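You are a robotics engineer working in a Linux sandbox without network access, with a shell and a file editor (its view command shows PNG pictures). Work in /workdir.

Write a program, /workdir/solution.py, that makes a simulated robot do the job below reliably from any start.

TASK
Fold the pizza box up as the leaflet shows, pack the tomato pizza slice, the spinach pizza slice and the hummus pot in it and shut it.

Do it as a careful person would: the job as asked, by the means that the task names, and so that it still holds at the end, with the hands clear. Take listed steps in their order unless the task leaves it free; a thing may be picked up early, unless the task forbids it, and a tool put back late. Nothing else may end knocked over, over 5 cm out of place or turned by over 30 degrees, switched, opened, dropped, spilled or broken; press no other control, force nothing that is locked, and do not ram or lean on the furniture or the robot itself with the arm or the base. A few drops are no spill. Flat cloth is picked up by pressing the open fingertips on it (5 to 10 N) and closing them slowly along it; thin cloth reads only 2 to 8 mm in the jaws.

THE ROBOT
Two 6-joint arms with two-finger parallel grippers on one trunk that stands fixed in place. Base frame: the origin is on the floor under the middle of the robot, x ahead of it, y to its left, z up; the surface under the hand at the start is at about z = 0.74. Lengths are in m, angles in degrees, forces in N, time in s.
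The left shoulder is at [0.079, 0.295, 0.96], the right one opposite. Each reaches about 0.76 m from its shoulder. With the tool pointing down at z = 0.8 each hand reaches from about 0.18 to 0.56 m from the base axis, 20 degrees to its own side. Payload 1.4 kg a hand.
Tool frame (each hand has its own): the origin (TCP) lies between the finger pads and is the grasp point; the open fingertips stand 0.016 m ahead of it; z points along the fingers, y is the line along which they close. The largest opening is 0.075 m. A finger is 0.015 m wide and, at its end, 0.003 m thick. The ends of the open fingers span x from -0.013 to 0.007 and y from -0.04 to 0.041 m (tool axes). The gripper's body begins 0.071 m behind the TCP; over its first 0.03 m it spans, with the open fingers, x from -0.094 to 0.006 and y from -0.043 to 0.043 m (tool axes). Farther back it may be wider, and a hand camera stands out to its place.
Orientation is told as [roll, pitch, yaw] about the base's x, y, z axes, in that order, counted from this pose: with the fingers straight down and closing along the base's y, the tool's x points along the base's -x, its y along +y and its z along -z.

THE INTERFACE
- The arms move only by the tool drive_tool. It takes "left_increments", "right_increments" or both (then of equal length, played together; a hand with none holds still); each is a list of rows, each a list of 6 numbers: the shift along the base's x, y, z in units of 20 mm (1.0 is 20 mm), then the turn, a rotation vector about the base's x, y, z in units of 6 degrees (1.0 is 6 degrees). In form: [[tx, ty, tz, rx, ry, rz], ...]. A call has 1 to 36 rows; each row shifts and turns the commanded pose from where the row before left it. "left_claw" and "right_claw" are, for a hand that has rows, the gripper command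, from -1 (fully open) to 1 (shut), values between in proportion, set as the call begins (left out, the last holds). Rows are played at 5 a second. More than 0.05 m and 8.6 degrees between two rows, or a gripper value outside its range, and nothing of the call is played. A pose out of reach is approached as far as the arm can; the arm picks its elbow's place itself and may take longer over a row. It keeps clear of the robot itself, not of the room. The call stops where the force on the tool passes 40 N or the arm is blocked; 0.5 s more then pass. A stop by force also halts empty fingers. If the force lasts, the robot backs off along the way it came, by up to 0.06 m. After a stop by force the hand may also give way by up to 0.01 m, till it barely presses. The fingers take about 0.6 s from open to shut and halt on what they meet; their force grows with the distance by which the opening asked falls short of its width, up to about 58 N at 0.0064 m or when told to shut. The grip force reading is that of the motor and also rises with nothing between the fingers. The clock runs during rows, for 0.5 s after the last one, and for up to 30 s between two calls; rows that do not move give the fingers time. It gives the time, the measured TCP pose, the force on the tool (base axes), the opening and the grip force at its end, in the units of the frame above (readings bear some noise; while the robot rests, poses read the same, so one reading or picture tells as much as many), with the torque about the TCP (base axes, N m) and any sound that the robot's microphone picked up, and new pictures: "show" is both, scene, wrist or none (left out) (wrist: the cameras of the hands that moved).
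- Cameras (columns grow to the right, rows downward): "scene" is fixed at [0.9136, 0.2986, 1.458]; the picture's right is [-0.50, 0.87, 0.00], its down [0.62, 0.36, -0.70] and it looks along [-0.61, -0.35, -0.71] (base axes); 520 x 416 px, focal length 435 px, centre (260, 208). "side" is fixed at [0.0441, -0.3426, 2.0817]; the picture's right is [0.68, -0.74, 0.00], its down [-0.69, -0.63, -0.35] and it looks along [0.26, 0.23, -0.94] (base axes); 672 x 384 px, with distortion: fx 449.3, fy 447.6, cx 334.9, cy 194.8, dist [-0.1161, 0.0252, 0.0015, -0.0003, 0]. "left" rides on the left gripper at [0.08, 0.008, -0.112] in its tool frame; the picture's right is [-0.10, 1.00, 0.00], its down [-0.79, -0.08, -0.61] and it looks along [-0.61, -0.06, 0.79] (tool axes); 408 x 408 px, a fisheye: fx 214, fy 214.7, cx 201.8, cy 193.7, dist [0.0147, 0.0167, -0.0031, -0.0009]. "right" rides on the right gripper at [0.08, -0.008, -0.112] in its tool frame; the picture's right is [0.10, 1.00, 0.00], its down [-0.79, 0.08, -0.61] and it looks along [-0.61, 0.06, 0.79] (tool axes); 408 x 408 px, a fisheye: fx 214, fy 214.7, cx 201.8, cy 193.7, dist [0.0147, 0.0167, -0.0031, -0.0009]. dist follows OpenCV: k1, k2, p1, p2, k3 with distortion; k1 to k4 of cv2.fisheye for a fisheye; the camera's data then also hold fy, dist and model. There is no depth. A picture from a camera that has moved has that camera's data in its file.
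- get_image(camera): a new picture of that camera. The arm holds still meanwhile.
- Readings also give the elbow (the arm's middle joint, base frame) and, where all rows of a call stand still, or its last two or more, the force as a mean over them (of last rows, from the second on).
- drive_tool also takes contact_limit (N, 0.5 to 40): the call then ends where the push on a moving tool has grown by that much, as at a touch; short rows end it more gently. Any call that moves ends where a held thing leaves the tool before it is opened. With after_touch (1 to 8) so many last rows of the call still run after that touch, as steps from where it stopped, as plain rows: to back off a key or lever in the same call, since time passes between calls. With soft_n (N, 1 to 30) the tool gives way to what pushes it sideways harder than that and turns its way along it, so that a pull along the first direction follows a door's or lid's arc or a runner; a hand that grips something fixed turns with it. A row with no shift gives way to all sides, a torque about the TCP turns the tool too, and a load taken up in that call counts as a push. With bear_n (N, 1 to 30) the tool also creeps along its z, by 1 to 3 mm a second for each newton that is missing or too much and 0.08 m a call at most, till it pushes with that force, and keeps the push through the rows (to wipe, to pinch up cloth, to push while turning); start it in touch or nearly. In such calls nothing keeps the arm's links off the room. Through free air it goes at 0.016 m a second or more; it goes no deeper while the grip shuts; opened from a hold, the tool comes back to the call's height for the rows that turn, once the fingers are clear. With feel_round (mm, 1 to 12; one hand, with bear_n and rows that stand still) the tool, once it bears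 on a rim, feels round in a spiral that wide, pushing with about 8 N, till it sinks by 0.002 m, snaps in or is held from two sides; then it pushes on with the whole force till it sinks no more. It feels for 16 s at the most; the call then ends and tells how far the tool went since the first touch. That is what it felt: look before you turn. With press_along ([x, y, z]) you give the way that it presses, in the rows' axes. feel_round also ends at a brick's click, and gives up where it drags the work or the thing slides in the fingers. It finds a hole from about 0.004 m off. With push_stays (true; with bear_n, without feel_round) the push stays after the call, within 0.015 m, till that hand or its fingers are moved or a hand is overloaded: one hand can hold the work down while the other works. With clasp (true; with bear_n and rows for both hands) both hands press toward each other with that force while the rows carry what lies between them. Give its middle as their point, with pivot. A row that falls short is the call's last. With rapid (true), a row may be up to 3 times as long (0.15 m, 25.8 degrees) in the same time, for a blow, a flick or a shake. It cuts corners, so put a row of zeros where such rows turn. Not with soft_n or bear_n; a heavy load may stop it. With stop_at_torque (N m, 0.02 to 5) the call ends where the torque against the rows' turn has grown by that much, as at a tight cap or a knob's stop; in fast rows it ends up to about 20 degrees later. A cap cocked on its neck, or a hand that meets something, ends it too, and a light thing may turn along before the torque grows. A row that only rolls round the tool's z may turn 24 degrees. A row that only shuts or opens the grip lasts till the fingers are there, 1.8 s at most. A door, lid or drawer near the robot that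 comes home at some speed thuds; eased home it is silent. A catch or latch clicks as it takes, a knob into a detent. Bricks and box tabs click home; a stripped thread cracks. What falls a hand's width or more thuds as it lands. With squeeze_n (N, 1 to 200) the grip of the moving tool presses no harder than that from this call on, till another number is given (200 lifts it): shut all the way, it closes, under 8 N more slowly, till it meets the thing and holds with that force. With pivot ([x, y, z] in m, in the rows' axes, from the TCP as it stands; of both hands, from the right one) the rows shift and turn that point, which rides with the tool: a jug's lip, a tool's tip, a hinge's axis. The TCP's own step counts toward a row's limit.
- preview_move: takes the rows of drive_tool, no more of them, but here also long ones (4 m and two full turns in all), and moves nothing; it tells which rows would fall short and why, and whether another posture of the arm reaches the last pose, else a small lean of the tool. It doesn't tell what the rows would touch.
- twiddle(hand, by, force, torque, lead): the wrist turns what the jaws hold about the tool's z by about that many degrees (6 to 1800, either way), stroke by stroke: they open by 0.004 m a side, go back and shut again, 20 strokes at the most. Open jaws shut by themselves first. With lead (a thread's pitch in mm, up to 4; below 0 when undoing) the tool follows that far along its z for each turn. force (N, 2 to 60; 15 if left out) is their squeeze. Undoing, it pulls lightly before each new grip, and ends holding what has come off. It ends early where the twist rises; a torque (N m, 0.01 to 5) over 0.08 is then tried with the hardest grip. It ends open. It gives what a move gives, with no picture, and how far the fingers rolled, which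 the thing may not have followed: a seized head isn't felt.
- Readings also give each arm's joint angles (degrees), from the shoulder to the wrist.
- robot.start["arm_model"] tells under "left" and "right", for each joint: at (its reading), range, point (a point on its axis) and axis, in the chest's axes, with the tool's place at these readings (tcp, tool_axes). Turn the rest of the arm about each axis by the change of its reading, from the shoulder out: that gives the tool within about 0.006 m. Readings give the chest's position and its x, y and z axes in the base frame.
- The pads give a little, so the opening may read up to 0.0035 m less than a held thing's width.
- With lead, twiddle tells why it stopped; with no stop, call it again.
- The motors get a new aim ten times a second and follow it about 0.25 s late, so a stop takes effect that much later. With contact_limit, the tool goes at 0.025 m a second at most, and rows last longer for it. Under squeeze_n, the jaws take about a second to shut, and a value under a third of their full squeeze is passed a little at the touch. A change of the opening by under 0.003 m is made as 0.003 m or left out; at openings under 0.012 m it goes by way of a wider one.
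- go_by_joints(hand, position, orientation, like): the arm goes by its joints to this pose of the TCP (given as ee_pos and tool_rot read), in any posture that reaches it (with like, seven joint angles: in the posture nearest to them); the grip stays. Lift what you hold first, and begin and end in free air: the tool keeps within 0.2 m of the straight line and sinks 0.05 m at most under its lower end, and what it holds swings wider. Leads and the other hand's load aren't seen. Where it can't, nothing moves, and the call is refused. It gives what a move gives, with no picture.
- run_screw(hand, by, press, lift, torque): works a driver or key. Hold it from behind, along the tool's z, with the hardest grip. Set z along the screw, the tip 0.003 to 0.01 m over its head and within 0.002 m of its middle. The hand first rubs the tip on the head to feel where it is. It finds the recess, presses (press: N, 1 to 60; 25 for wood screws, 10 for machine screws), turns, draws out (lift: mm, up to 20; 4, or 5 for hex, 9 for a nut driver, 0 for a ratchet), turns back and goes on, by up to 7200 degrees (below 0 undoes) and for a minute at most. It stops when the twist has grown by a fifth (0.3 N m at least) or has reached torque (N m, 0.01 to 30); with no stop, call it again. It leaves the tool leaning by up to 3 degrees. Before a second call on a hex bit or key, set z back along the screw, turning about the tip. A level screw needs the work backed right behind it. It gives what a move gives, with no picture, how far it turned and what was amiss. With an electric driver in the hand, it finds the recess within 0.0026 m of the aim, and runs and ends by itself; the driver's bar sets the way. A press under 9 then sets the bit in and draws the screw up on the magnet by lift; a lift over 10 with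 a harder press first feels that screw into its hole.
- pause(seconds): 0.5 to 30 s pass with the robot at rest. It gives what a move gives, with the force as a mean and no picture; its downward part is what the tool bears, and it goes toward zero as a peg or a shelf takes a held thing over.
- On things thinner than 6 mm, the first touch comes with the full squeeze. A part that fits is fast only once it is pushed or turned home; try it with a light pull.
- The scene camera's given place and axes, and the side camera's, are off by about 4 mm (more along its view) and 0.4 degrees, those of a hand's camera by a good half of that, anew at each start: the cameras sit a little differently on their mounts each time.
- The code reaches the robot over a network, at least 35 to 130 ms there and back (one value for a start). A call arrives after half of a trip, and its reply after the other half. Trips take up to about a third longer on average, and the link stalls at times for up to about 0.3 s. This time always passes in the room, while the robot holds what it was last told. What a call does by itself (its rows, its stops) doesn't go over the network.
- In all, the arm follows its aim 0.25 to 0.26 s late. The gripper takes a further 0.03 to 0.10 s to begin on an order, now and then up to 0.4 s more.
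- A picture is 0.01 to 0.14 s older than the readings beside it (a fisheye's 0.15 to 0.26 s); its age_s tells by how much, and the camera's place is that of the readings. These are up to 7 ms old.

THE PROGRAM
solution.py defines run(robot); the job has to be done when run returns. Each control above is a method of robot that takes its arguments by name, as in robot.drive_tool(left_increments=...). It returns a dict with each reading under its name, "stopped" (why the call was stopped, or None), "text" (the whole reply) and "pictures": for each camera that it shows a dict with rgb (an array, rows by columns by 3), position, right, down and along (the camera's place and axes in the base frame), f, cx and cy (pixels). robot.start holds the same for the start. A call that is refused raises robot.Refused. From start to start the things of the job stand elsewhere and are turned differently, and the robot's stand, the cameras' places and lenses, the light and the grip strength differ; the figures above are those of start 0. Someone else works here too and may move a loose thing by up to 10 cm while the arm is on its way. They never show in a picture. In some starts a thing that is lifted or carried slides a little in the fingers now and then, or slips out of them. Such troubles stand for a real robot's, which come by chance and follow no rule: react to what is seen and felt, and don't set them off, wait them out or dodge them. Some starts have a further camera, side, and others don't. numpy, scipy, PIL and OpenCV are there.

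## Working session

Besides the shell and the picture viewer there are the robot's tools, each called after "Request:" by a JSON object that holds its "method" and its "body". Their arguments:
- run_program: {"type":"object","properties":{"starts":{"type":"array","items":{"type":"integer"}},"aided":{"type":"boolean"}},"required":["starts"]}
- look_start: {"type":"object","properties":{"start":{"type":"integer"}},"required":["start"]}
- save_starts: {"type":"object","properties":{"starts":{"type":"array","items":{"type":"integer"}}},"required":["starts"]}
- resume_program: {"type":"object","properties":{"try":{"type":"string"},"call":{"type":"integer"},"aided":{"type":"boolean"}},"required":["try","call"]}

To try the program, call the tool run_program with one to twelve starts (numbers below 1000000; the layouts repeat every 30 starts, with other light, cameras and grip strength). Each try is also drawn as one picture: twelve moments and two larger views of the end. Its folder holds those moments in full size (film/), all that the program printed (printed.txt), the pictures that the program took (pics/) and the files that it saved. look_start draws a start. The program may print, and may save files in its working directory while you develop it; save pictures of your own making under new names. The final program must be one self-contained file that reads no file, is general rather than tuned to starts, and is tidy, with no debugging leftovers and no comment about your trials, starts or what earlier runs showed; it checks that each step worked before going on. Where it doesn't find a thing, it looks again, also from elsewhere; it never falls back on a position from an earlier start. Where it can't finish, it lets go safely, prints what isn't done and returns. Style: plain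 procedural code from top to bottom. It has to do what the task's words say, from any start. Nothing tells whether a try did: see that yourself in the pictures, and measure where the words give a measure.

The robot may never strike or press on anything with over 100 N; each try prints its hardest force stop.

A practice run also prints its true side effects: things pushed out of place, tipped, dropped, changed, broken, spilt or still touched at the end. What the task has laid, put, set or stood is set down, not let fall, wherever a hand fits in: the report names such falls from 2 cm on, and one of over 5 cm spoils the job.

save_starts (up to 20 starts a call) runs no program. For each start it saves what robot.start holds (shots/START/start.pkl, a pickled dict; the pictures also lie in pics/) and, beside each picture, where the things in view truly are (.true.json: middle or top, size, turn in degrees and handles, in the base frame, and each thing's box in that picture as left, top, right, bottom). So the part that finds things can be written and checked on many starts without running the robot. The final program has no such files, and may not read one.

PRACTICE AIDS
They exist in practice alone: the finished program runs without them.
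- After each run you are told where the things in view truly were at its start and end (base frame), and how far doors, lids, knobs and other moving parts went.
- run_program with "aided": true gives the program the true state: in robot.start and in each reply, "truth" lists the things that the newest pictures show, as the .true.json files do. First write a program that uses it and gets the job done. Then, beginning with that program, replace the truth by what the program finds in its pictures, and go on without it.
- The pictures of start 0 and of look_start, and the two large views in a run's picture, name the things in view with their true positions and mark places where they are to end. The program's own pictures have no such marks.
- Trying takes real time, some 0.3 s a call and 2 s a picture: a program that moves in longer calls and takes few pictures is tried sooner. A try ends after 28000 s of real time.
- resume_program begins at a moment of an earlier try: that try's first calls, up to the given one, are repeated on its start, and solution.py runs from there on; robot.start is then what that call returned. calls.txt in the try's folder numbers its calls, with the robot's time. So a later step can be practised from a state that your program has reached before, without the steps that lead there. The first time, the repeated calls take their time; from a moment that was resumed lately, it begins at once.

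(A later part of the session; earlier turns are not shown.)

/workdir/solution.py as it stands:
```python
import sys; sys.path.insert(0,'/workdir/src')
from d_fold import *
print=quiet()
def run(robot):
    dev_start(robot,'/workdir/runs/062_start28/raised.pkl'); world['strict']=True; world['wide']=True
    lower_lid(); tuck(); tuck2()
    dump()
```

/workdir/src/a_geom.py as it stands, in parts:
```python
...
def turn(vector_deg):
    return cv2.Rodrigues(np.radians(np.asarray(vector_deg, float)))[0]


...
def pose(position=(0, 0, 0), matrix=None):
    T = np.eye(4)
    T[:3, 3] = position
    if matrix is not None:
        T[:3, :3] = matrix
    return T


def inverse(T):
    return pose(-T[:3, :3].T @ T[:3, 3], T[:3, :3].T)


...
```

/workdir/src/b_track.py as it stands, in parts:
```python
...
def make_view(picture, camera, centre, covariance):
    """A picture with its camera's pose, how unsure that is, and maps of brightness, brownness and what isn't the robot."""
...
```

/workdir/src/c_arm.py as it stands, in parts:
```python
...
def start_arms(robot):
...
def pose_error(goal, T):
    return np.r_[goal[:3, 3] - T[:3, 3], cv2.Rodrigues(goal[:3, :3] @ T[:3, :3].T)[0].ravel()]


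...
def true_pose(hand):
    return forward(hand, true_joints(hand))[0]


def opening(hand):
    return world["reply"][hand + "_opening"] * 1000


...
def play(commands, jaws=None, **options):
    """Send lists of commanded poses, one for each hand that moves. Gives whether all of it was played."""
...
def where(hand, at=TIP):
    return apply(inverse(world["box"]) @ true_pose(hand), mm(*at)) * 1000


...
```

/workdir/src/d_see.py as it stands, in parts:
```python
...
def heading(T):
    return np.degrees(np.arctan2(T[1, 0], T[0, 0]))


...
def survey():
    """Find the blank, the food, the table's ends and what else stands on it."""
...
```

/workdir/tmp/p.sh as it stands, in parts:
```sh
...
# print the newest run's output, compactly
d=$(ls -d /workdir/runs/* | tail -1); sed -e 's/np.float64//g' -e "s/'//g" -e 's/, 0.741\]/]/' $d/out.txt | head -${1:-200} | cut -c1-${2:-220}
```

```bash
cd /workdir; for r in 037 038 040 042 043 044 045 056 062; do echo "== $r"; f=$(ls runs/${r}_*/out.txt runs/${r}_*/printed.txt 2>/dev/null | head -1); sed -E -e 's/np.float64//g' -e "s/'//g" -e 's/, 0.741\]/]/' -e 's/ F \[[^]]*\]( g [0-9.]*)?$//' -e 's/ +/ /g' -e 's/\[0\.3[0-9]*, -0\.[0-9]*\] -17[0-9]\.0//' $f | cut -c1-150 | head -${N:-48}; done | head -330
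```

```text
== 037
look left 257 / 281 corr [ 4.2 9.9 -5.5] tips [[14.9, 60.9, 89.9], [14.9, 60.9, 89.9]] {ns: 16, inner: 14, fs: 16, fw: 13, nw: 12, flap: 16} [0.384, -
look held left 195 / 215 corr [ 1.5 -3.8 5.7] tips [[10.2, 50.2, 4.5], [10.2, 50.2, 4.5]] {}  0
look right 100 / 137 corr [ 1.2 -2.2 -1. ] tips [[-73.3, -30.9, 32.0], [-148.1, -30.5, 32.1]] {}  0
touch [45.8 3.2] {}  w 75.1 g 1.0
near side 34 at [40.6 14.1] short 0.5 F 3.6 {ns: 29}  w 75.1 g 0.7
near side 51 at [34. 24.] short 3.4 F 3.5 {ns: 43}  w 75.1 g 1.2
near side 69 at [24.5 32.5] short 6.0 F 3.8 {ns: 59}  w 75.1 g 0.9
near side 87 at [-0.2 39.6] short -4.2 F 4.5 {ns: 89}  w 75.1 g 0.7
near side 105 at [-19.6 36.2] short -11.1 F 6.1 {ns: 117}  w 75.1 g 0.7
near side 122 at [-28.2 30.8] short -8.6 F 6.0 {ns: 133}  w 75.1 g 0.8
near side 140 at [-32.9 26.6] short -1.9 F 9.2 {ns: 141, nfe: -13, nbe: -13}  w 75.1 g 1.3
near side 158 at [-35.6 22.7] short 6.4 F 10.4 {ns: 148, nfe: -31, nbe: -31}  w 75.1 g 1.1
near side 158 at [-37.6 18.3] short 1.6 F 11.9 {ns: 156, nfe: -61, nbe: -61}  w 75.1 g 0.7
near side 158 at [-38.8 16. ] short -1.0 F 12.3 {ns: 160, nfe: -74, nbe: -74}  w 75.1 g 1.1
look swept right 146 / 165 corr [-0. 0. 0.3] tips [[-38.9, -28.3, 95.5], [-113.7, -28.4, 94.6]] {ns: 92, nfe: -37, nbe: -37}  0
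look left 210 / 267 corr [-0.6 3.9 -7.3] tips [[-49.3, 54.5, 85.5], [-49.3, 54.5, 85.5]] {}  0
look held left 201 / 226 corr [ 3.8 -6.4 7.3] tips [[-48.0, 50.2, 3.9], [-48.0, 50.2, 3.9]] {}  0
look right 119 / 133 corr [-2.6 -2.1 -4.4] tips [[147.2, -29.5, 30.7], [72.4, -29.6, 30.2]] {}  0
touch [44.8 3.1] {}  w 74.8 g 0.0
far side 34 at [40.9 11.1] short 3.1 F 3.6 {fs: 26}  w 75.1 g 0.7
far side 51 at [33.9 21.9] short 4.6 F 4.1 {fs: 42}  w 75.1 g 0.8
far side 69 at [19.4 32.5] short 1.2 F 4.8 {fs: 62}  w 75.1 g 1.1
far side 87 at [-1.4 36. ] short -5.2 F 5.3 {fs: 87}  w 75.1 g 1.4
far side 105 at [-29.5 28. ] short -22.7 F 6.8 {fs: 132}  w 75.1 g 0.5
far side 122 at [-31.5 26.7] short -13.6 F 6.2 {fs: 135, fbe: -2, ffe: -2}  w 75.1 g 0.8
far side 140 at [-34.5 24. ] short -4.9 F 9.4 {fs: 140, fbe: -9, ffe: -9}  w 75.1 g 0.6
far side 158 at [-37.2 18.3] short 1.7 F 10.5 {fs: 146, fbe: -26, ffe: -26}  w 74.8 g 0.2
far side 158 at [-36.2 18.4] short 2.2 F 10.7 {fs: 147, fbe: -28, ffe: -28}  w 74.8 g 0.1
far side 158 at [-36.6 18.2] short 1.9 F 10.9 {fbe: -30, ffe: -30}  w 75.1 g 0.7
look swept right 121 / 148 corr [-0.5 1.8 -0.3] tips [[114.5, -26.3, 90.7], [39.7, -26.5, 91.4]] {fs: 87, fbe: -13, ffe: -13}  0
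saved sides at call 236
== 038
look left 271 / 283 corr [-5. 0.4 -3.7] tips [[49.9, 171.9, 90.1], [49.9, 171.9, 90.1]] {ns: 91, nfe: -37, nbe: -37, inner: 14, fs: 87, fbe: -13, ffe:
look held left 206 / 240 corr [ 0.7 -0.5 0.7] tips [[55.7, 171.0, 1.7], [55.7, 171.0, 1.7]] {front: -2, top: -4, inner: 6} [0.383, -0.127, 0.743] -175
look right 64 / 98 corr [-0.8 1.1 -2.9] tips [[128.6, -115.3, 64.6], [79.4, -123.8, 64.4]] {} [0.383, -0.127, 0.743] -175.0 0
 down [ 104. -120.3 31.4] {}  w 49.9 g 0.1
 pinched [ 97.8 -119.1 27.4] {}  w 16.2 g 0.1
 twist 55 [ 52.7 -102.7 28.1] {fs: 90, fbe: 54}  w 2.6 g 19.0
 twist 110 [ 46.6 -60.7 28.7] {fbe: 109}  w 2.6 g 18.6
 twist 159 [ 72.2 -33.3 28.8] {fbe: 156}  1 w 2.6 g 19.3
 back [ 43.9 -73.6 29.1] {fbe: 92}  w 2.6 g 18.3
look ear right 209 / 242 corr [ 3.3 -0.5 -0.2] tips [[50.2, -86.6, 97.8], [51.0, -66.0, 97.5]] {fs: 87, fbe: 82} [0.383, -0.127, 0.744] -175.0 0
look right 122 / 164 corr [ 2.7 -0.7 3. ] tips [[-135.5, -104.8, 69.1], [-86.6, -117.6, 68.5]] {} [0.383, -0.127, 0.744] -175.0 0
 down [-113.2 -109.1 30.3] {}  w 50.5 g 0.0
 pinched [-100.4 -108.8 30.1] {nbe: -25}  w 17.7 g 0.2
 twist 55 [-64.4 -95.8 30.8] {ns: 90, nbe: 54}  w 2.3 g 22.1
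 twist 110 [-59.6 -65.3 32. ] {nbe: 109}  w 2.3 g 22.1
 twist 159 [-77.9 -44.9 31.5] {nbe: 158}  1 w 2.3 g 22.3
 back [-56.6 -76.3 30.9] {nbe: 93}  1 w 2.3 g 21.8
look ear right 254 / 281 corr [-0.6 2.3 -0.4] tips [[-54.7, -85.9, 101.0], [-55.6, -65.6, 100.9]] {nbe: 83} [0.381, -0.127, 0.743] -176.0 1
look right 61 / 81 corr [-1.9 -2.8 -4.4] tips [[-92.0, 115.4, 62.4], [-137.8, 94.2, 63.0]] {} [0.381, -0.127, 0.743] -176.0 1
 down [-112.7 108. 30.9] {}  1 w 50.5 g 0.0
 pinched [-106.2 108.4 31.2] {nfe: -32}  1 w 17.4 g 0.1
 twist 55 [-64.2 99.1 32. ] {ns: 89, nfe: 54, front: -3}  1 w 2.3 g 25.2
 twist 110 [-59. 67.8 31. ] {nfe: 109}  w 2.3 g 25.3
 twist 159 [-79.4 46.4 30.3] {nfe: 158, back: -1}  w 2.3 g 25.5
 back [-59.3 79.2 30.5] {nfe: 92, front: -2, back: 0}  w 2.3 g 25.7
look ear right 152 / 164 corr [3.4 0.1 1. ] tips [[-55.6, 66.9, 100.1], [-54.9, 87.2, 100.1]] {nfe: 82} [0.381, -0.127, 0.743] -176.0 0
look right 193 / 231 corr [-1.7 -4.2 -0.6] tips [[77.3, 114.6, 71.1], [127.0, 123.7, 70.9]] {} [0.381, -0.127, 0.743] -176.0 0
 down [103.9 121.4 32.2] {}  w 50.5 g 0.0
 pinched [ 84.4 120. 26.7] {ffe: 6}  w 16.5 g 0.0
 twist 55 [ 57.4 103.1 27.2] {front: -4, fs: 90, ffe: 54}  1 w 2.6 g 22.2
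 twist 110 [51.8 64.5 27.1] {inner: 7, ffe: 109}  1 w 2.6 g 22.3
 twist 159 [78. 42.1 26.5] {ffe: 149}  1 w 2.9 g 24.9
 back [54.7 78.4 26.7] {ffe: 88}  1 w 2.6 g 22.5
look ear right 99 / 126 corr [ 0. 2. -2.4] tips [[42.3, 68.2, 94.4], [43.0, 88.8, 94.2]] {fs: 85, ffe: 78} [0.392, -0.13, 0.744] -172.0 1
look right 181 / 206 corr [1.4 1.4 5.9] tips [[-8.8, -33.5, 97.4], [-8.8, -33.5, 97.4]] {} [0.392, -0.13, 0.744] -172.0 1
look held right 105 / 140 corr [0.1 2. 1.8] tips [[-11.6, -34.8, 3.9], [-11.6, -34.8, 3.9]] {front: 0, inner: 4}  0
saved prefront at call 332
look left 136 / 161 corr [ 1. 1.8 -0.9] tips [[-3.5, 198.4, 27.7], [-3.5, 198.4, 27.7]] {top: -2, inner: 10}  0
down [ -6. 196.2 3.5] {}  w 0.0 g 43.5
aim [183. 3.] at [ -5.7 185.4 2.8] F [ 0. -1.5 -0.4] {inner: 10}  w 0.0 g 43.2
aim [179. 15.] at [ -5.2 183.9 11.2] F [-0.1 -2.4 -0.1] {top: 1, inner: 15}  w 0.0 g 42.9
aim [174. 29.] at [ -5.1 178. 27.6] F [-0.2 -3.4 -0.3] {front: 3, top: 6, inner: 24}  w 0.0 g 43.4
aim [168. 39.5] at [ -5.3 170.9 39.4] F [-0.2 -4.3 -0.7] {front: 6, top: 10, inner: 30}  w 0.0 g 42.9
aim [150. 50.] at [ -5.4 155.2 49. ] F [-0. -2.5 0. ] {top: 14, inner: 49}  w 0.0 g 42.9
aim [128. 58.] at [ -4.8 127.6 58.6] F [-0. -3.8 -0.5] {front: 22, inner: 67}  w 0.0 g 42.9
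aim [102. 68.] at [-4.6 97.3 71.3] F [-0. -3.8 -1.6] {ns: 87, nfe: 84, front: 48, top: 13, inner: 71, fs: 83, ffe: 81}  w 20.0 g 0.1
aim [80. 72.] at [-4.9 73.2 75.1] F [ 0. -3.9 -2.6] {nfe: 87, front: 69, top: 11, inner: 67, fs: 81, ffe: 85}  w 34.8 g 0.0
aim [68. 70.] at [-5. 60.5 71.2] F [ 0. -4.3 -5.2] {nfe: 88, front: 79, inner: 70, ffe: 87}  w 40.0 g 0.5
== 040
look left 130 / 149 corr [ 1.6 2.2 -1.3] tips [[-3.4, 198.5, 28.4], [-3.4, 198.5, 28.4]] {ns: 89, nfe: 82, top: -2, nbe: 83, inner: 10, fs: 85, fbe: 8
down [ -6.5 196.4 3.3] {}  w 0.0 g 42.9
aim [183. 3.] at [ -5.8 186.2 3.2] F [ 0. -1.7 -0.6] {}  w 0.0 g 43.1
aim [179. 15.] at [ -5.3 184.5 11.3] F [-0.1 -2.7 -0.4] {top: 1, inner: 15}  w 0.0 g 43.3
aim [174. 29.] at [ -5.6 178.7 27.2] F [-0.1 -3.9 -0.7] {front: 3, top: 6, inner: 24}  w 0.0 g 42.8
aim [168. 39.5] at [ -5.3 170.6 39.1] F [-0.1 -4.6 -1. ] {front: 5, top: 10, inner: 32}  w 0.0 g 42.9
aim [152. 56.] at [ -4.9 156.5 55.1] F [-0. -2.5 0. ] {front: 12, top: 14, inner: 40}  w 0.0 g 42.3
aim [130. 70.] at [ -5.1 128.1 72.6] F [-0.1 -3.2 -0.4] {front: 35, inner: 43}  w 0.0 g 43.4
aim [105. 79.] at [ -4.3 100.1 82.1] F [-0. -3.2 -1.2] {ns: 86, nfe: 86, front: 63, top: 9, inner: 35, fs: 82, ffe: 84}  w 0.0 g 42.6
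aim [85. 81.] at [-5.1 83.7 79.5] F [ 0. -2.7 -1.7] {nfe: 88, front: 79, top: 7, inner: 31, ffe: 87}  w 0.0 g 42.6
look scooped left 140 / 164 corr [-2.3 0.2 -0.2] tips [[-8.3, 151.1, 101.1], [-8.3, 151.1, 101.1]] {nfe: 82, front: 38, top: 1, inner: 21, ffe: 78}  0
saved scooped at call 355
look left 159 / 179 corr [-0.4 1. 0.9] tips [[-5.9, 144.0, 104.8], [-6.2, 175.2, 86.9]] {}  0
in [120.3 31.4] [ -4.7 121.4 30.9] {}  w 36.0 g 0.1
clamped [ -4.3 116. 37. ] {front: 47, top: 9, inner: 5}  w 2.6 g 55.7
bend at [ -4.5 112.9 39.6] err [ -0.5 12.6 -16.6] F [ 0.2 1.9 -4.9] {ns: 85, nfe: 84, front: 56, top: 11, fs: 80, ffe: 81}  w 2.6 g 56.3
bend at [ -4.3 115.6 38. ] err [ -0.7 13.4 -24.3] F [ 0.4 1.5 -7.8] {nfe: 83, front: 48, top: 37, inner: 3, ffe: 79}  w 2.9 g 56.5
bend at [ -4.3 133. 5.1] err [-0.7 -2.5 -1.2] F [ 0.3 0.1 -8.2] {front: 0, top: 102, inner: 0}  w 2.6 g 55.1
back at [ -4. 132.8 18.2] err [-1. -5.6 1.1] F [-0.1 0. -0.8] {front: 12, top: 84, inner: 4}  w 2.3 g 55.8
back at [ -4.2 124.7 34.4] err [-0.8 -5.6 -1.6] F [-0.2 -1.7 1. ] {front: 33, top: 60}  w 2.3 g 55.8
open [ -6.3 114.6 33.4] {front: 24, top: 55, inner: 12}  w 36.2 g 0.0
look prebent left 59 / 108 corr [ 1.2 -1.1 -2. ] tips [[-5.1, 94.8, 100.5], [-5.5, 130.8, 103.9]] {front: 23, top: 53}  0
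saved prebent at call 375
== 042
beside [ -4.7 131. 12. ] {ns: 85, nfe: 82, front: 23, top: 53, nbe: 82, inner: 12, fs: 80, fbe: 82, ffe: 78, fw: 13, nw: 12, flap: 16}  w 75.1 g 0.1
aim [116. 23. 40. 75.] [ -3.6 117.3 24.5] {front: 36}  w 75.1 g 0.1
aim [106. 34. 40. 75.] [ -3.3 107.1 34.1] {nfe: 83, front: 52, ffe: 80}  w 75.1 g 0.2
aim [95. 40. 40. 75.] [-3.7 95.3 40. ] {nfe: 87, front: 72, ffe: 85}  w 75.1 g 0.4
aim [82. 42. 40. 75.] [-4.1 82.6 42.4] {nfe: 95, front: 91, top: 49, ffe: 100}  w 75.1 g 0.1
aim [83. 42. 40. 50.] [-3.8 81.6 43.2] {nfe: 108, front: 92, top: 51, inner: 14, ffe: 101}  w 50.2 g 1.0
aim [83. 41. 20. 44.] [-3.9 81.3 42.3] {nfe: 104, top: 56, inner: 31, fs: 83}  w 44.4 g 0.2
aim [83. 40. 2. 41.] [-3.4 80.6 50.9] {nfe: 102, top: 60, inner: 34, fs: 84}  w 41.2 g 0.1
aim [83. 30. 0. 36.] [-2.8 79.9 49.8] {nfe: 101, top: 63, inner: 32, fs: 85}  w 37.1 g 4.5
aim [83. 22. 0. 29.] [-2. 80.6 49.9] {ns: 86, top: 65}  w 30.4 g 6.8
aim [83. 17. 0. 22.] [-2.1 81. 49.6] {top: 68, inner: 31, fs: 87}  w 24.1 g 9.8
saved straddled at call 398
closed [-2.9 77.7 54.9] {ns: 89, nfe: 89, front: 86, top: 79, inner: 15, fs: 89, ffe: 89}  w 0.0 g 42.8
pressed [-2.6 80.2 53.8] {front: 84, top: 81}  w 0.0 g 43.2
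opened [ -3.7 101.3 56.1] {front: 90, top: 75, inner: 17, ffe: 91}  w 34.8 g 0.1
look rolled left 51 / 68 corr [0.4 0.9 0.8] tips [[-2.0, 65.1, 136.9], [-1.9, 100.2, 137.1]] {nfe: 87, front: 52, top: 54, inner: 15, fs: 87, ffe: 85}
saved rolled at call 407
== 043
beside [ -6. 117.6 31.7] {ns: 89, nfe: 87, front: 52, top: 54, nbe: 82, inner: 15, fs: 87, fbe: 82, ffe: 85, fw: 13, nw: 12, flap: 16}  w 75.1 g 0.0
aim [103. 36. 40. 75.] [ -4.3 102.2 39.9] {nfe: 88, front: 65, ffe: 86}  w 75.1 g 0.0
aim [97. 39. 40. 75.] [-4.3 91.9 43.3] {nfe: 89, front: 80, fs: 86, ffe: 88}  w 75.1 g 0.2
aim [90. 42. 40. 75.] [-4.3 86.1 44.9] {front: 88, ffe: 90}  w 75.1 g 0.1
aim [82. 42. 40. 75.] [-4.5 83.5 45.1] {nfe: 90, front: 90, top: 53, ffe: 93}  w 75.1 g 0.2
aim [83. 42. 40. 50.] [-4.5 83.2 44.6] {nfe: 94}  w 50.2 g 1.5
aim [83. 41. 20. 44.] [-4.3 82.8 43.6] {top: 66, inner: 18, ffe: 95}  w 44.7 g 1.4
aim [83. 40. 2. 41.] [-3.7 82.1 43.3] {top: 80, inner: 26, fs: 88}  w 40.9 g 2.2
aim [83. 30. 0. 36.] [-3.9 82.8 26.6] {ns: 90, nfe: 93, top: 98, inner: 35, fs: 90, ffe: 93}  w 36.2 g 1.7
aim [83. 22. 0. 29.] [-2.7 83.7 18. ] {nfe: 91, inner: 52, ffe: 91}  w 29.3 g 3.1
aim [83. 17. 0. 22.] [-2.2 84.6 17.4] {nfe: 90, front: 89, top: 96, inner: 62, ffe: 90}  w 22.9 g 10.5
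saved straddled at call 430
closed [-2.9 86.4 18. ] {}  w 22.3 g 14.4
pressed [-2.4 86.1 16.4] {top: 95, inner: 65}  w 21.7 g 20.8
opened [-1.7 88.9 17.8] {front: 88, top: 92, inner: 56}  w 35.4 g 0.6
look rolled left 31 / 58 corr [0. 0. 0.] tips [[-0.0, 58.1, 103.4], [-0.1, 93.5, 102.6]] {nfe: 88, front: 52, top: 56, inner: 37, fs: 87, ffe: 85}  0
saved rolled at call 439
== 044

closed 20 [-2.9 74. 18.8] {ns: 90, nfe: 90, front: 89, top: 95, nbe: 82, inner: 65, fs: 90, fbe: 82, ffe: 90, fw: 13, nw: 12, flap: 16}  w 22.0 g 16.7

closed 28 [-3.8 74.2 18.8] {top: 87, inner: 75}  w 20.3 g 23.5

closed 36 [-3.9 79.2 19. ] {front: 90, top: 73, inner: 107, fs: 89}  w 9.3 g 28.4
pressed [-3.7 80. 17.2] {}  w 9.0 g 17.9
opened [-4.2 80.6 16.2] {top: 77, inner: 102}  w 35.1 g 0.0
look rolled left 37 / 60 corr [0. 0. 0.] tips [[-3.1, 65.0, 97.7], [-3.1, 100.1, 98.0]] {}  0
saved rolled at call 443
== 045
[]
above [-3.8 76.8 59.8] {ns: 90, nfe: 90, front: 90, top: 78, nbe: 82, inner: 101, fs: 89, fbe: 82, ffe: 90, fw: 13, nw: 12, flap: 16}  w 0.0 g 43.0
[heard: click, click]
press 5 [-3.4 77.3 54.8] [heard: click, click] {top: 80, inner: 98}  w 0.0 g 43.1
[]
press 10 [-3.4 77.7 53.7] {}  w 0.0 g 43.0
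[]
press 15 [-2.6 78.3 52.5] {top: 84, inner: 95}  w 0.0 g 42.5
[]
press 20 [-3.5 77.9 51. ] {top: 90, inner: 90}  w 0.0 g 43.0
[]
press 25 [-3.9 79. 48.2] {top: 94, inner: 85, fs: 90}  w 0.0 g 43.7
[]
eased [-3.2 77.1 54.1] {}  w 0.0 g 43.2
look rolled left 24 / 50 corr [0. 0. 0.] tips [[-3.5, 81.1, 106.0], [-3.5, 81.1, 106.0]] {}  0
[(pizza box wall top, {name: pizza box wall top, centre: [0.382, -0.054, 0.79], moves: turns, axis: [0.99, 0.14, 0.0], pivot: [0.382, -0.051, 0.79], n
saved rolled at call 464
== 056
look right 140 / 179 corr [-3.4 1. -7. ] tips [[135.9, -216.7, 20.1], [83.2, -217.9, 22.7]] {ns: 90, nfe: 90, front: 89, top: 93, nbe: 82, inner: 87, 
gripped {fw: 16}  w 38.0 g 16.1
rolled 42 {fw: 59}  w 36.2 g 13.9
look right 130 / 193 corr [-1.2 -0.6 0.1] tips [[150.3, -219.5, 71.6], [75.2, -219.7, 74.1]] {fw: 27} [0.38, -0.043, 0.742] -173.0 0
look right 102 / 137 corr [3.8 1.8 4.4] tips [[-82.8, -219.3, 29.1], [-135.9, -219.1, 26.6]] {} [0.38, -0.043, 0.742] -173.0 0
gripped {nw: 13}  w 38.9 g 16.5
rolled 42 {nw: 56}  w 36.5 g 15.0
look right 136 / 168 corr [-0.5 0.1 1.1] tips [[-71.7, -220.3, 75.7], [-146.1, -220.3, 72.5]] {nw: 25} [0.38, -0.044, 0.742] -173.0 0
saved lifted at call 527
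look left 162 / 190 corr [-0.1 4. -2.8] tips [[-0.4, -50.9, 89.5], [-0.4, -50.9, 89.5]] {} [0.38, -0.044, 0.742] -173.0 0
look held left 101 / 116 corr [0.7 1.6 1. ] tips [[-0.9, -53.9, 6.0], [-0.9, -53.9, 6.0]] {}  0
saved held at call 536
look right 117 / 135 corr [-0.2 -5.1 -6.6] tips [[129.3, -185.4, 70.6], [55.0, -185.4, 75.9]] {}  0
far wing touched, bias -1.9 at [36.9 0.3] lap 14.0 {}  w 74.8 g 2.2
50 at [25.3 14.1] x -0.0 F 3.8 {fw: 52}  w 75.1 g 2.5
74 at [12. 23.] x 0.1 F 3.3 {back: 2, fw: 72}  w 75.1 g 1.5
96 at [-1.1 22.5] x 0.3 F 5.5 {back: 0, fw: 92}  w 75.1 g 2.0
122 at [-11.4 20.9] x 0.4 F 5.8 {fw: 115}  w 75.1 g 1.8
148 at [-20.5 14.3] x 0.3 F 5.4 {fw: 143}  w 74.8 g 0.7
168 at [-24.7 6.4] x 0.1 F 4.9 {fw: 165}  w 74.8 g 0.0
look swept right 77 / 91 corr [2. 1.2 0.5] tips [[103.1, -177.6, 93.0], [28.8, -178.6, 97.5]] {fw: 98}  0
saved wing1 at call 570
look right 92 / 114 corr [2. 1.3 3.4] tips [[-55.4, -178.7, 84.4], [-129.6, -178.9, 78.0]] {}  0
near wing touched, bias 0.5 at [37.4 1.8] lap 14.0 {}  w 75.1 g 2.1
53 at [25.4 17.5] x -0.1 F 3.6 {nw: 52}  w 75.1 g 1.6
70 at [15.4 24.2] x 0.5 F 3.7 {nw: 66}  w 75.1 g 1.7
99 at [-3. 26.8] x 0.2 F 4.6 {nw: 94}  w 75.1 g 2.0
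127 at [-16.2 24.1] x 0.1 F 4.6 {nw: 122}  w 74.8 g 1.7
158 at [-28. 12.9] x -0.1 F 4.1 {nw: 158}  w 74.8 g 0.6
169 at [-29.6 6.9] x -0.0 F 3.9 {nw: 172}  w 74.5 g 0.2
169 at [-29.6 7. ] x 0.5 F 4.5 {}  w 74.5 g 0.1
170 at [-29.7 6.7] x 1.0 F 5.0 {}  w 74.5 g 0.1
170 at [-29.6 6.8] x 1.4 F 5.4 {}  w 74.5 g 0.0
169 at [-29.7 6.9] x 1.8 F 5.8 {}  w 74.5 g 0.1
170 at [-29.6 6.8] x 2.0 F 6.1 {}  w 74.5 g 0.0
169 at [-29.6 6.9] x 2.3 F 6.3 {}  w 74.5 g 0.0
170 at [-29.7 6.8] x 2.5 F 6.6 {}  w 74.5 g 0.0
look swept right 57 / 86 corr [-0.8 -0.7 0.3] tips [[-26.3, -181.6, 100.5], [-100.6, -180.5, 95.2]] {nw: 104}  0
saved wing2 at call 635
look right 95 / 99 corr [ 0.7 0.6 -3.3] tips [[2.2, -331.4, 69.3], [1.5, -257.1, 75.0]] {}  0
flap touched, bias 1.3 at [39.1 1.3] lap 9.9 {}  w 74.8 g 1.3
51 at [26.8 21.5] x -0.4 F 3.8 {lid: 2, flap: 30}  w 75.1 g 1.9
65 at [18.8 28.2] x 0.4 F 3.9 {flap: 48}  w 75.1 g 2.0
98 at [-3.3 31.2] x -0.2 F 5.0 {lid: 0, flap: 86}  w 75.1 g 2.3
look swept right 77 / 110 corr [-0.2 2.8 -0.7] tips [[-1.1, -315.6, 89.6], [-0.5, -241.3, 95.4]] {flap: 44}  0
saved flap at call 659
== 062
look left 74 / 117 corr [-1.5 -2.2 0.3] tips [[-3.2, -13.5, 95.8], [-3.2, -13.5, 95.8]] {ns: 90, nfe: 90, front: 89, top: 92, nbe: 82, inner: 87, fs: 
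look held left 96 / 108 corr [1.2 1.2 1.4] tips [[-1.6, -7.1, 6.7], [-1.6, -7.1, 6.7]] {}  0
look right 54 / 108 corr [ 1.6 -2.7 2.5] tips [[-66.9, -341.2, 75.8], [-66.5, -277.7, 91.8]] {}  0
around [ -27.7 -288.1 15.3] {}  w 65.5 g 0.1
pinched [ -26.3 -290.3 13.6] {flap: 56}  w 17.1 g 0.7
[20. 8. 4. 0.6] [ -19.2 -267.9 71.6] {back: 14, lid: 9, flap: 58}  w 2.3 g 29.1
[45. -2. 4. 0.9] [ -18.5 -220.3 144.6] {ns: 89, nbe: 85, back: 35, inner: 88, fbe: 85, lid: 14, flap: 42}  w 2.3 g 29.1
[ 70. -12. 4. 1.] [ -17.7 -146.5 190.7] {nbe: 88, back: 62, fbe: 88, lid: 12, flap: 28}  w 2.3 g 29.3
[ 97. -22. 4. 1.2] [-18.7 -54.5 202.6] {nbe: 90, back: 90, fbe: 90, lid: 11, flap: 13}  w 2.3 g 29.1
[ 97. -22. 4. 1.2] [-18.6 -54.5 202.8] {}  w 2.3 g 29.1
[ 70. -28. 2. 0.] [ -17.1 -148.6 192.1] {nbe: 88, back: 66, fbe: 88, lid: 7, flap: 45}  w 2.3 g 29.1
[ 48. -52. 2. -1.] [ -17.3 -218.2 151.6] {nbe: 86, back: 43, fbe: 86, lid: 6, flap: 92}  w 2.3 g 29.7
[ 48. -25. 1. -0.5] [ -16.9 -216. 151.7] {back: 44, flap: 65}  w 2.3 g 29.6
[48. -5. 0. 0.] [ -17.4 -214. 152.5] {flap: 45}  w 2.3 g 29.3
look raised right 96 / 114 corr [-1.7 -0.7 1.3] tips [[-54.9, -241.8, 217.1], [-54.9, -182.7, 211.1]] {back: 40}  0
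saved raised at call 708
look left 81 / 141 corr [ 2.8 -1.2 0.1] tips [[2.5, 86.1, 72.1], [2.5, 86.1, 72.1]] {lid: 3}  0
holding [-1.2 77.4 53.5] {}  w 0.0 g 42.8
look right 95 / 126 corr [ 1.3 -1.4 -2.6] tips [[3.1, -260.6, 202.5], [3.1, -260.6, 202.5]] {}  0
[-205. 90. 33. 0. 0.7 0.3] [ 2.5 -217.9 91.9] [ 1.3 -225.5 101.3] {nfe: 91, front: 90, back: 37, lid: 4, flap: 46}  w 0.0 g 43.0
[-150. 52. 40. 0. 1.2 0.3] [ 0.4 -137. 46.6] [ -0.6 -146.3 54.3] {nfe: 90, front: 89, nbe: 83} [0.368, 0.048] -172.0 w 0.0 g 42.9
[-118. 42. 42. 0. 2. 1.] [ 0.7 -106.5 48.2] [ -0.4 -116.5 55.1] {back: 31, lid: 10} [0.368, 0.049] -172.0 w 0.0 g 43.3
[-100. 46. 44. 0. 3.5 0.8] [ 1.7 -82.6 68.4] [ 0.6 -93.1 74.5] {nbe: 84, lid: 18} [0.368, 0.049] -171.0 w 0.0 g 42.9
[-88. 50. 46. 0. 5. 0.] [ 2.5 -64.8 82. ] [ 1.4 -75.7 87.3] {back: 34, lid: 20} [0.368, 0.05] -171.0 w 0.0 g 43.3
[-84. 50. 48. 20. 5. -1.] [ -3.2 -45.8 69.6] [ -3.8 -68.9 59.8] {nbe: 86, back: 46, lid: 7} [0.368, 0.051] -171.0 w 20.0 g 0.1
[-83. 50. 48. 45. 4. -2.] [ -4.7 -35.2 73.6] [ -5.2 -75.3 46.3] {back: 50} [0.368, 0.051] -171.0 w 44.9 g 0.1
[-83. 50. 48. 75. 3. -2.] [ -4.8 -20.3 89.3] [ -5.8 -81.6 41.2] {nbe: 88, back: 62, fbe: 88} [0.368, 0.05] -171.0 w 74.8 g 0.0
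[-83. 50. 41. 75. 1.5 -2.3] [ -1.1 -18.4 84.2] [ -2.3 -85.1 43.9] {} [0.368, 0.05] -171.0 w 74.8 g 0.0
saved lowered at call 758
```

```bash
cd /workdir; cat > build.py <<'EOF'
#!/usr/bin/env python3
"""build.py            -> solution.py is the final program
   build.py 'code'     -> the final program + src/dev.py, whose run() executes the code given"""
import re, sys, glob, os
parts = sorted(glob.glob('/workdir/src/[a-z]_*.py'))
text = ''
for p in parts:
    s = re.sub(r'^from [a-z]_\w+ import \*\n+', '', open(p).read(), flags=re.M)
    text += s.rstrip('\n') + '\n\n\n'
text = text.rstrip('\n') + '\n'
open('/workdir/final.py', 'w').write(text)
dev = open('/workdir/src/dev.py').read()
open('/workdir/lib.py', 'w').write(text + '\n\n' + dev)
if len(sys.argv) > 1:
    body = sys.argv[1] if sys.argv[1] != '-' else sys.stdin.read()
    text += '\n\n' + dev + '\n\ndef script():\n' + ''.join('    ' + l + '\n' for l in body.strip('\n').split('\n')) + '\n\nrun = dev_run\n'
open('/workdir/solution.py', 'w').write(text)
compile(text, 'solution.py', 'exec')
print(len(open('/workdir/final.py').read().split('\n')), 'lines')
EOF
chmod +x build.py
cat > src/dev.py <<'EOF'
# ================================================================ development only
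import pickle, builtins, time, traceback, functools, copy, sys
np.set_printoptions(suppress=True, linewidth=200, precision=1)
TRUE = {'pizza box right side': 'near side', 'pizza box left side': 'far side', 'pizza box right front ear': 'near front ear',
        'pizza box left front ear': 'far front ear', 'pizza box right back ear': 'near back ear', 'pizza box left back ear': 'far back ear',
        'pizza box front wall': 'front', 'pizza box wall top': 'top', 'pizza box inner wall': 'inner', 'pizza box back wall': 'back',
        'pizza box lid': 'lid', 'pizza box lid flap': 'flap', 'pizza box right lid wing': 'near wing', 'pizza box left lid wing': 'far wing'}
DEV = {'angles': {}, 'things': {}, 'log': [], 'base': 0, 'shown': {}, 'out': None, 'peek': 0, 'depth': 0}


def print(*a, **k):
    builtins.print(' ' * DEV['depth'] + ' '.join(str(x) for x in a).replace('np.float64', ''), file=DEV['out'] or sys.stdout, flush=True)


def abbr(k):
    return ''.join(w[0] for w in k.split()) if ' ' in k else k


def take_truth(reply):
    for t in reply.get('truth', []):
        if t['name'] in TRUE:
            DEV['angles'][TRUE[t['name']]] = t['now']
        else:
            DEV['things'][t['name']] = t


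def true_box():
    b = DEV['things'].get('pizza box')
    return None if b is None else pose([*b['centre'][:2], 0.74], turn([0, 0, b['yaw'] - 180]))


class Spy:
    def __init__(self, robot):
        self.robot, self.start, self.Refused = robot, robot.start, robot.Refused

    def __getattr__(self, name):
        def call(**k):
            reply = getattr(self.robot, name)(**k)
            take_truth(reply)
            if reply.get('stopped'):
                print('STOPPED', reply['stopped'][:90])
            for l in reply.get('text', '').split('\n'):
                if 'reach' in l or l.startswith('heard'):
                    print('NOTE', l[:170])
            return reply
        return call


def ncall():
    return DEV['base'] + DEV['robot']._n - 1


def changes():
    out = {}
    for k, v in DEV['angles'].items():
        if abs(v - DEV['shown'].get(k, 0)) > 1.9:
            DEV['shown'][k] = v
            out[abbr(k)] = round(v)
    return str(out).replace("'", '') if out else ''


def slim(view):
    return {k: copy.copy(v) for k, v in view.items() if k not in ('light', 'free', 'shade', 'brown')}


def fat(v):
    return dict(v, **make_view(v['picture'], v['pose'], v['centre'], v['covariance']))


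def box_error():
    B = true_box()
    if B is None:
        return ''
    E = inverse(B) @ world['box']
    t = DEV['things']['pizza box']
    return f"box {t['centre'][:2]} {(t['yaw']) % 360 - 180:.0f} err {(E[:2, 3] * 1000).round(0)} {heading(E):.1f}" + (f" tilt {t['tilt']}" if t['tilt'] > 1 else '')


_look = look


def look(*cameras, **k):
    before = {h: true_pose(h) for h in HANDS}
    prior = dict(box=world['box'], angles=dict(world['angles']), doubts=dict(world['doubts']), play=dict(world['play']), cameras=dict(world['cameras']))
    DEV['given'] = []
    views = _look(*cameras, **k)
    off = {abbr(n): f"{world['angles'][n]:.0f}/{v:.0f}" for n, v in DEV['angles'].items() if abs(world['angles'][n] - v) > 4}
    corr = ' '.join(str((pose_error(true_pose(h), before[h])[:3] * 1000).round(0)) for h in cameras if h in HANDS)
    seen = changes() if DEV['angles'] else str({abbr(n): round(v) for n, v in world['angles'].items() if abs(v - prior['angles'][n]) > 2 or n in prior['doubts']}).replace("'", '')
    print(f"look#{len(DEV['log'])} {','.join(cameras)} {world['share']:.2f} corr {corr} {box_error()} {seen}", 'OFF ' + str(off).replace("'", '') if off else '')
    DEV['log'].append(dict(views=[slim(v) for v in views], given=DEV['given'], prior=prior, box=world['box'], angles=dict(world['angles']), true_box=true_box(),
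                           true_angles=dict(DEV['angles']), things=copy.deepcopy(DEV['things']), call=ncall(), kw=k))
    return views


_take_view = take_view


def take_view(camera, *a, **k):
    view = _take_view(camera, *a, **k)
    DEV.setdefault('given', []).append(slim(view))
    return view


def peek(hand, tag='', at=TIP):
    if DEV['peek']:
        world['robot'].get_image(camera='scene' if DEV['peek'] > 1 else hand)
    r = world['reply']
    print(f"{tag} {hand[0]} at {where(hand, at).round(1)} F {(world[hand]['push'][:3] @ world['box'][:3, :3]).round(1)} w {opening(hand):.1f} {changes()}")


def save(name):
    state = {k: v for k, v in world.items() if k != 'robot'}
    pickle.dump(dict(world=state, call=ncall(), angles=DEV['angles'], things=DEV['things']), open(name + '.pkl', 'wb'))
    print('saved', name, 'at call', ncall(), 't', world['reply']['t'])


def load(path):
    s = pickle.load(open('/workdir/runs/' + path + '.pkl', 'rb'))
    robot = world['robot']
    world.update(s['world'])
    world.update(robot=robot, reply=robot.start)
    DEV.update(base=s['call'], angles=s['angles'], things=s['things'])


def traced(f, keep):
    @functools.wraps(f)
    def g(*a, **k):
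        args = ' '.join(str(x) for x in a if isinstance(x, (str, int)))
        print('>', f.__name__, args)
        DEV['depth'] += 1
        try:
            result = f(*a, **k)
        except Exception as e:
            print('!', type(e).__name__, e)
            raise
        finally:
            DEV['depth'] -= 1
        if keep:
            n = DEV['count'] = DEV.get('count', 0) + 1
            save(f'{n:02d}_' + (f.__name__ + '_' + args).strip('_').replace(' ', '_'))
        return result
    return g


for _n in 'survey place_box raise_sides fold_ears fold_front raise_lid_parts stand_back pack shut_lid'.split():
    if _n in globals():
        globals()[_n] = traced(globals()[_n], True)
for _n in 'shift_box first_lift hold sweep twist_ear scoop prebend roll seat raise_back fetch lower_lid tuck pick put draw_in'.split():
    if _n in globals():
        globals()[_n] = traced(globals()[_n], False)


def dev_run(robot):
    DEV.update(out=open('out.txt', 'w'), robot=robot)
    t0 = time.time()
    take_truth(robot.start)
    start_arms(Spy(robot))
    try:
        script()
    except BaseException:
        print(traceback.format_exc()[-1500:])
    finally:
        print(f'end: call {ncall()} t {world["reply"]["t"]} real {time.time() - t0:.0f} s cpu {time.process_time():.0f} s')
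        pickle.dump(DEV['log'], open('log.pkl', 'wb'))
EOF
./build.py - <<'EOF'
views = survey()
pickle.dump(dict(views=[slim(v) for v in views], things=DEV['things'], world={k: v for k, v in world.items() if k != 'robot'}), open('survey.pkl', 'wb'))
print(box_error(), 'edge', round(world['near edge'], 3), 'wall', round(world['wall'], 3), [round(world[h]['mount share'], 2) for h in HANDS])
for n in FOOD_SIZE:
    t = DEV['things'][n]
    print(n, (world['food'][n][:2, 3] - t['centre'][:2]) * 1000 if n in world['food'] else None, round(heading(world['food'][n]) - t['yaw']) % 360 if n in world['food'] else None)
if abs(true_box()[0, 3] - 0.342) < 0.002:
    T = world['right']['command']
    play({'right': [pose([0.5, 0, 0]) @ T]}); print(world['reply']['right_ee_pos'], T[:3, 3] * 1000)
    play({'right': [pose([0.3, 0, 0]) @ T]}); print(world['reply']['right_ee_pos'])
    play({'right': [T]}); print(world['reply']['right_ee_pos'])
EOF
```

```text
967 lines
```

Request:
{"method": "run_program", "body": {"starts": [0,1,2], "aided": true}}

```text
start 0: the program ran to its end; ended at 36 s after 13 calls; force stops 0; side effects: none; picture: runs/066_start0/film.png
truly, at the start (base frame, m): pizza box middle [0.342, -0.09, 0.741], turned 169.0 degrees; tomato pizza slice middle [0.26, 0.268, 0.748], turned 170.0 degrees; pizza box inside top [0.342, -0.092, 0.743], turned 169.0 degrees; spinach pizza slice middle [0.411, 0.136, 0.748], turned -100.0 degrees; hummus pot middle [0.58, 0.241, 0.75], turned 59.0 degrees; pan support middle [0.359, 0.294, 0.781], turned 90.0 degrees; pan support middle [0.403, 0.294, 0.781], turned 90.0 degrees; pan support middle [0.447, 0.294, 0.781], turned 90.0 degrees; pizza box right side middle [0.228, -0.068,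 0.741], turned to 0.0 degrees (shut 90.0, open 0.0); drying block middle [0.425, 0.308, 0.752], turned -90.0 degrees; pizza box right front ear middle [0.249, 0.037, 0.741], turned to -0.0 degrees (shut 90.0, open 0.0); pan support middle [0.491, 0.294, 0.781], turned 90.0 degrees; pizza box right back ear middle [0.208, -0.172, 0.741], turned to 0.0 degrees (shut 90.0, open 0.0); pizza box front wall middle [0.363, 0.014, 0.741], turned to -0.0 degrees (shut 90.0, open 0.0); pizza box back wall middle [0.322, -0.195, 0.741], turned to -0.0 degrees (shut 90.0, open 0.0); pizza box wall top middle [0.368, 0.041, 0.741], turned to -0.0 degrees (shut 90.0, open 0.0)
truly, at the end (base frame, m): pizza box middle [0.342, -0.09, 0.741], turned 169.0 degrees; tomato pizza slice middle [0.26, 0.268, 0.748], turned 170.0 degrees; pizza box inside top [0.342, -0.092, 0.743], turned 169.0 degrees; spinach pizza slice middle [0.411, 0.136, 0.748], turned -100.0 degrees; hummus pot middle [0.58, 0.241, 0.75], turned 59.0 degrees; pizza box right lid wing middle [0.198, -0.277, 0.741], turned to 0.0 degrees (shut 90.0, open 0.0); pizza box right back ear middle [0.208, -0.172, 0.741], turned to 0.0 degrees (shut 90.0, open 0.0); pan support middle [0.491, 0.294, 0.781], turned 90.0 degrees; pan support middle [0.447, 0.294, 0.781], turned 90.0 degrees; pizza box inner wall middle [0.373, 0.068, 0.741], turned to 0.0 degrees (shut 90.0, open 0.0); pan support middle [0.403, 0.294, 0.781], turned 90.0 degrees; pizza box left front ear middle [0.477, -0.007, 0.741], turned to -0.0 degrees (shut 90.0, open 0.0); pizza box wall top middle [0.368, 0.041, 0.741], turned to -0.0 degrees (shut 90.0, open 0.0); pan support middle [0.359, 0.294, 0.781], turned 90.0 degrees; pizza box front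 wall middle [0.363, 0.014, 0.741], turned to -0.0 degrees (shut 90.0, open 0.0); drying block middle [0.425, 0.308, 0.752], turned -90.0 degrees
truly, parts that move: pizza box right side turns from 90 (shut) to 0 (open) degrees: 0 at the start, 0 to 0 on the way, 0 at the end; pizza box right front ear turns from 90 (shut) to 0 (open) degrees: -0 at the start, -0 to -0 on the way, -0 at the end; pizza box right back ear turns from 90 (shut) to 0 (open) degrees: 0 at the start, 0 to 0 on the way, 0 at the end; pizza box front wall turns from 90 (shut) to 0 (open) degrees: -0 at the start, -0 to -0 on the way, -0 at the end; pizza box back wall turns from 90 (shut) to 0 (open) degrees: -0 at the start, -0 to -0 on the way, -0 at the end; pizza box wall top turns from 90 (shut) to 0 (open) degrees: -0 at the start, -0 to -0 on the way, -0 at the end; pizza box lid turns from 90 (shut) to 0 (open) degrees: 0 at the start, 0 to 0 on the way, 0 at the end; pizza box right lid wing turns from 90 (shut) to 0 (open) degrees: 0 at the start, 0 to 0 on the way, 0 at the end

start 1: the program ran to its end; ended at 13 s after 10 calls; force stops 0; side effects: none; picture: runs/066_start1/film.png
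truly, at the start (base frame, m): pizza box middle [0.458, -0.256, 0.741], turned 164.0 degrees; tomato pizza slice middle [0.575, 0.103, 0.748], turned 177.0 degrees; pizza box inside top [0.458, -0.257, 0.743], turned 164.0 degrees; spinach pizza slice middle [0.463, 0.088, 0.748], turned 120.0 degrees; hummus pot middle [0.353, 0.138, 0.75], turned 107.0 degrees; burner body middle [0.463, 0.58, 0.788], turned -90.0 degrees; small flame crown middle [0.298, 0.412, 0.75], turned -90.0 degrees; enamel ring middle [0.408, 0.377, 0.747], turned -90.0 degrees; small enamel disc middle [0.298, 0.34, 0.747], turned -90.0 degrees; pizza box right side middle [0.346, -0.224, 0.741], turned to 0.0 degrees (shut 90.0, open 0.0); pizza box right front ear middle [0.376, -0.121, 0.741], turned to -0.0 degrees (shut 90.0, open 0.0); pizza box right back ear middle [0.318, -0.326, 0.741], turned to 0.0 degrees (shut 90.0, open 0.0); pan support middle [0.409, 0.244, 0.781], turned 90.0 degrees; pan support middle [0.453, 0.244, 0.781], turned 90.0 degrees; large flame crown middle [0.552, 0.377, 0.75], turned -90.0 degrees; pizza box front wall middle [0.487, -0.153, 0.741], turned to -0.0 degrees (shut 90.0, open 0.0)
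truly, at the end (base frame, m): pizza box middle [0.458, -0.256, 0.741], turned 164.0 degrees; tomato pizza slice middle [0.575, 0.103, 0.748], turned 177.0 degrees; pizza box inside top [0.458, -0.257, 0.743], turned 164.0 degrees; spinach pizza slice middle [0.463, 0.088, 0.748], turned 120.0 degrees; hummus pot middle [0.353, 0.138, 0.75], turned 107.0 degrees; pan support middle [0.453, 0.244, 0.781], turned 90.0 degrees; pan support middle [0.409, 0.244, 0.781], turned 90.0 degrees; pan support middle [0.497, 0.244, 0.781], turned 90.0 degrees; pizza box right side middle [0.346, -0.224, 0.741], turned to 0.0 degrees (shut 90.0, open 0.0); pizza box right back ear middle [0.318, -0.326, 0.741], turned to 0.0 degrees (shut 90.0, open 0.0); pan support middle [0.541, 0.244, 0.781], turned 90.0 degrees; drying block middle [0.475, 0.258, 0.752], turned -90.0 degrees; pizza box right front ear middle [0.376, -0.121, 0.741], turned to -0.0 degrees (shut 90.0, open 0.0); pizza box back wall middle [0.429, -0.358, 0.741], turned to -0.0 degrees (shut 90.0, open 0.0); pizza box right lid wing middle [0.299, -0.429, 0.741], turned to 0.0 degrees (shut 90.0, open 0.0); pizza box front wall middle [0.487, -0.153, 0.741], turned to -0.0 degrees (shut 90.0, open 0.0)
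truly, parts that move: pizza box right side turns from 90 (shut) to 0 (open) degrees: 0 at the start, 0 to 0 on the way, 0 at the end; pizza box right front ear turns from 90 (shut) to 0 (open) degrees: -0 at the start, -0 to -0 on the way, -0 at the end; pizza box right back ear turns from 90 (shut) to 0 (open) degrees: 0 at the start, 0 to 0 on the way, 0 at the end; pizza box front wall turns from 90 (shut) to 0 (open) degrees: -0 at the start, -0 to -0 on the way, -0 at the end; pizza box back wall turns from 90 (shut) to 0 (open) degrees: -0 at the start, -0 to -0 on the way, -0 at the end; pizza box right lid wing turns from 90 (shut) to 0 (open) degrees: 0 at the start, 0 to 0 on the way, 0 at the end

start 2: the program ran to its end; ended at 13 s after 10 calls; force stops 0; side effects: none; picture: runs/066_start2/film.png
truly, at the start (base frame, m): pizza box middle [0.433, -0.16, 0.741], turned -162.0 degrees; tomato pizza slice middle [0.351, 0.131, 0.748], turned -61.0 degrees; pizza box inside top [0.433, -0.162, 0.743], turned -162.0 degrees; spinach pizza slice middle [0.591, 0.051, 0.748], turned -79.0 degrees; hummus pot middle [0.64, -0.034, 0.75], turned -179.0 degrees; burner body middle [0.513, 0.48, 0.788], turned -90.0 degrees; pizza box right side middle [0.322, -0.196, 0.741], turned to 0.0 degrees (shut 90.0, open 0.0); pizza box right back ear middle [0.355, -0.296, 0.741], turned to 0.0 degrees (shut 90.0, open 0.0); small flame crown middle [0.348, 0.312, 0.75], turned -90.0 degrees; pizza box right front ear middle [0.29, -0.093, 0.741], turned to -0.0 degrees (shut 90.0, open 0.0); pizza box back wall middle [0.465, -0.261, 0.741], turned to -0.0 degrees (shut 90.0, open 0.0); pizza box right lid wing middle [0.396, -0.393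, 0.741], turned to 0.0 degrees (shut 90.0, open 0.0); pizza box front wall middle [0.4, -0.059, 0.741], turned to -0.0 degrees (shut 90.0, open 0.0); enamel ring middle [0.458, 0.277, 0.747], turned -90.0 degrees; pizza box wall top middle [0.392, -0.033, 0.741], turned to -0.0 degrees (shut 90.0, open 0.0); pizza box lid middle [0.496, -0.358, 0.741], turned to 0.0 degrees (shut 90.0, open 0.0)
truly, at the end (base frame, m): pizza box middle [0.433, -0.16, 0.741], turned -162.0 degrees; tomato pizza slice middle [0.351, 0.131, 0.748], turned -61.0 degrees; pizza box inside top [0.433, -0.162, 0.743], turned -162.0 degrees; spinach pizza slice middle [0.591, 0.051, 0.748], turned -79.0 degrees; hummus pot middle [0.64, -0.034, 0.75], turned -179.0 degrees; pan support middle [0.459, 0.144, 0.781], turned 90.0 degrees; pan support middle [0.503, 0.144, 0.781], turned 90.0 degrees; pan support middle [0.547, 0.144, 0.781], turned 90.0 degrees; pan support middle [0.591, 0.144, 0.781], turned 90.0 degrees; drying block middle [0.525, 0.158, 0.752], turned -90.0 degrees; pizza box right side middle [0.322, -0.196, 0.741], turned to 0.0 degrees (shut 90.0, open 0.0); pizza box right back ear middle [0.355, -0.296, 0.741], turned to 0.0 degrees (shut 90.0, open 0.0); enamel ring middle [0.458, 0.277, 0.747], turned -90.0 degrees; pizza box right front ear middle [0.29, -0.093, 0.741], turned to -0.0 degrees (shut 90.0, open 0.0); small enamel disc middle [0.348, 0.24, 0.747], turned -90.0 degrees; pizza box left front ear middle [0.51, -0.022, 0.741], turned to -0.0 degrees (shut 90.0, open 0.0)
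truly, parts that move: pizza box right side turns from 90 (shut) to 0 (open) degrees: 0 at the start, 0 to 0 on the way, 0 at the end; pizza box right back ear turns from 90 (shut) to 0 (open) degrees: 0 at the start, 0 to 0 on the way, 0 at the end; pizza box right front ear turns from 90 (shut) to 0 (open) degrees: -0 at the start, -0 to -0 on the way, -0 at the end; pizza box back wall turns from 90 (shut) to 0 (open) degrees: -0 at the start, -0 to -0 on the way, -0 at the end; pizza box right lid wing turns from 90 (shut) to 0 (open) degrees: 0 at the start, 0 to 0 on the way, 0 at the end; pizza box front wall turns from 90 (shut) to 0 (open) degrees: -0 at the start, -0 to -0 on the way, -0 at the end; pizza box wall top turns from 90 (shut) to 0 (open) degrees: -0 at the start, -0 to -0 on the way, -0 at the end; pizza box lid turns from 90 (shut) to 0 (open) degrees: 0 at the start, 0 to 0 on the way, 0 at the end
```

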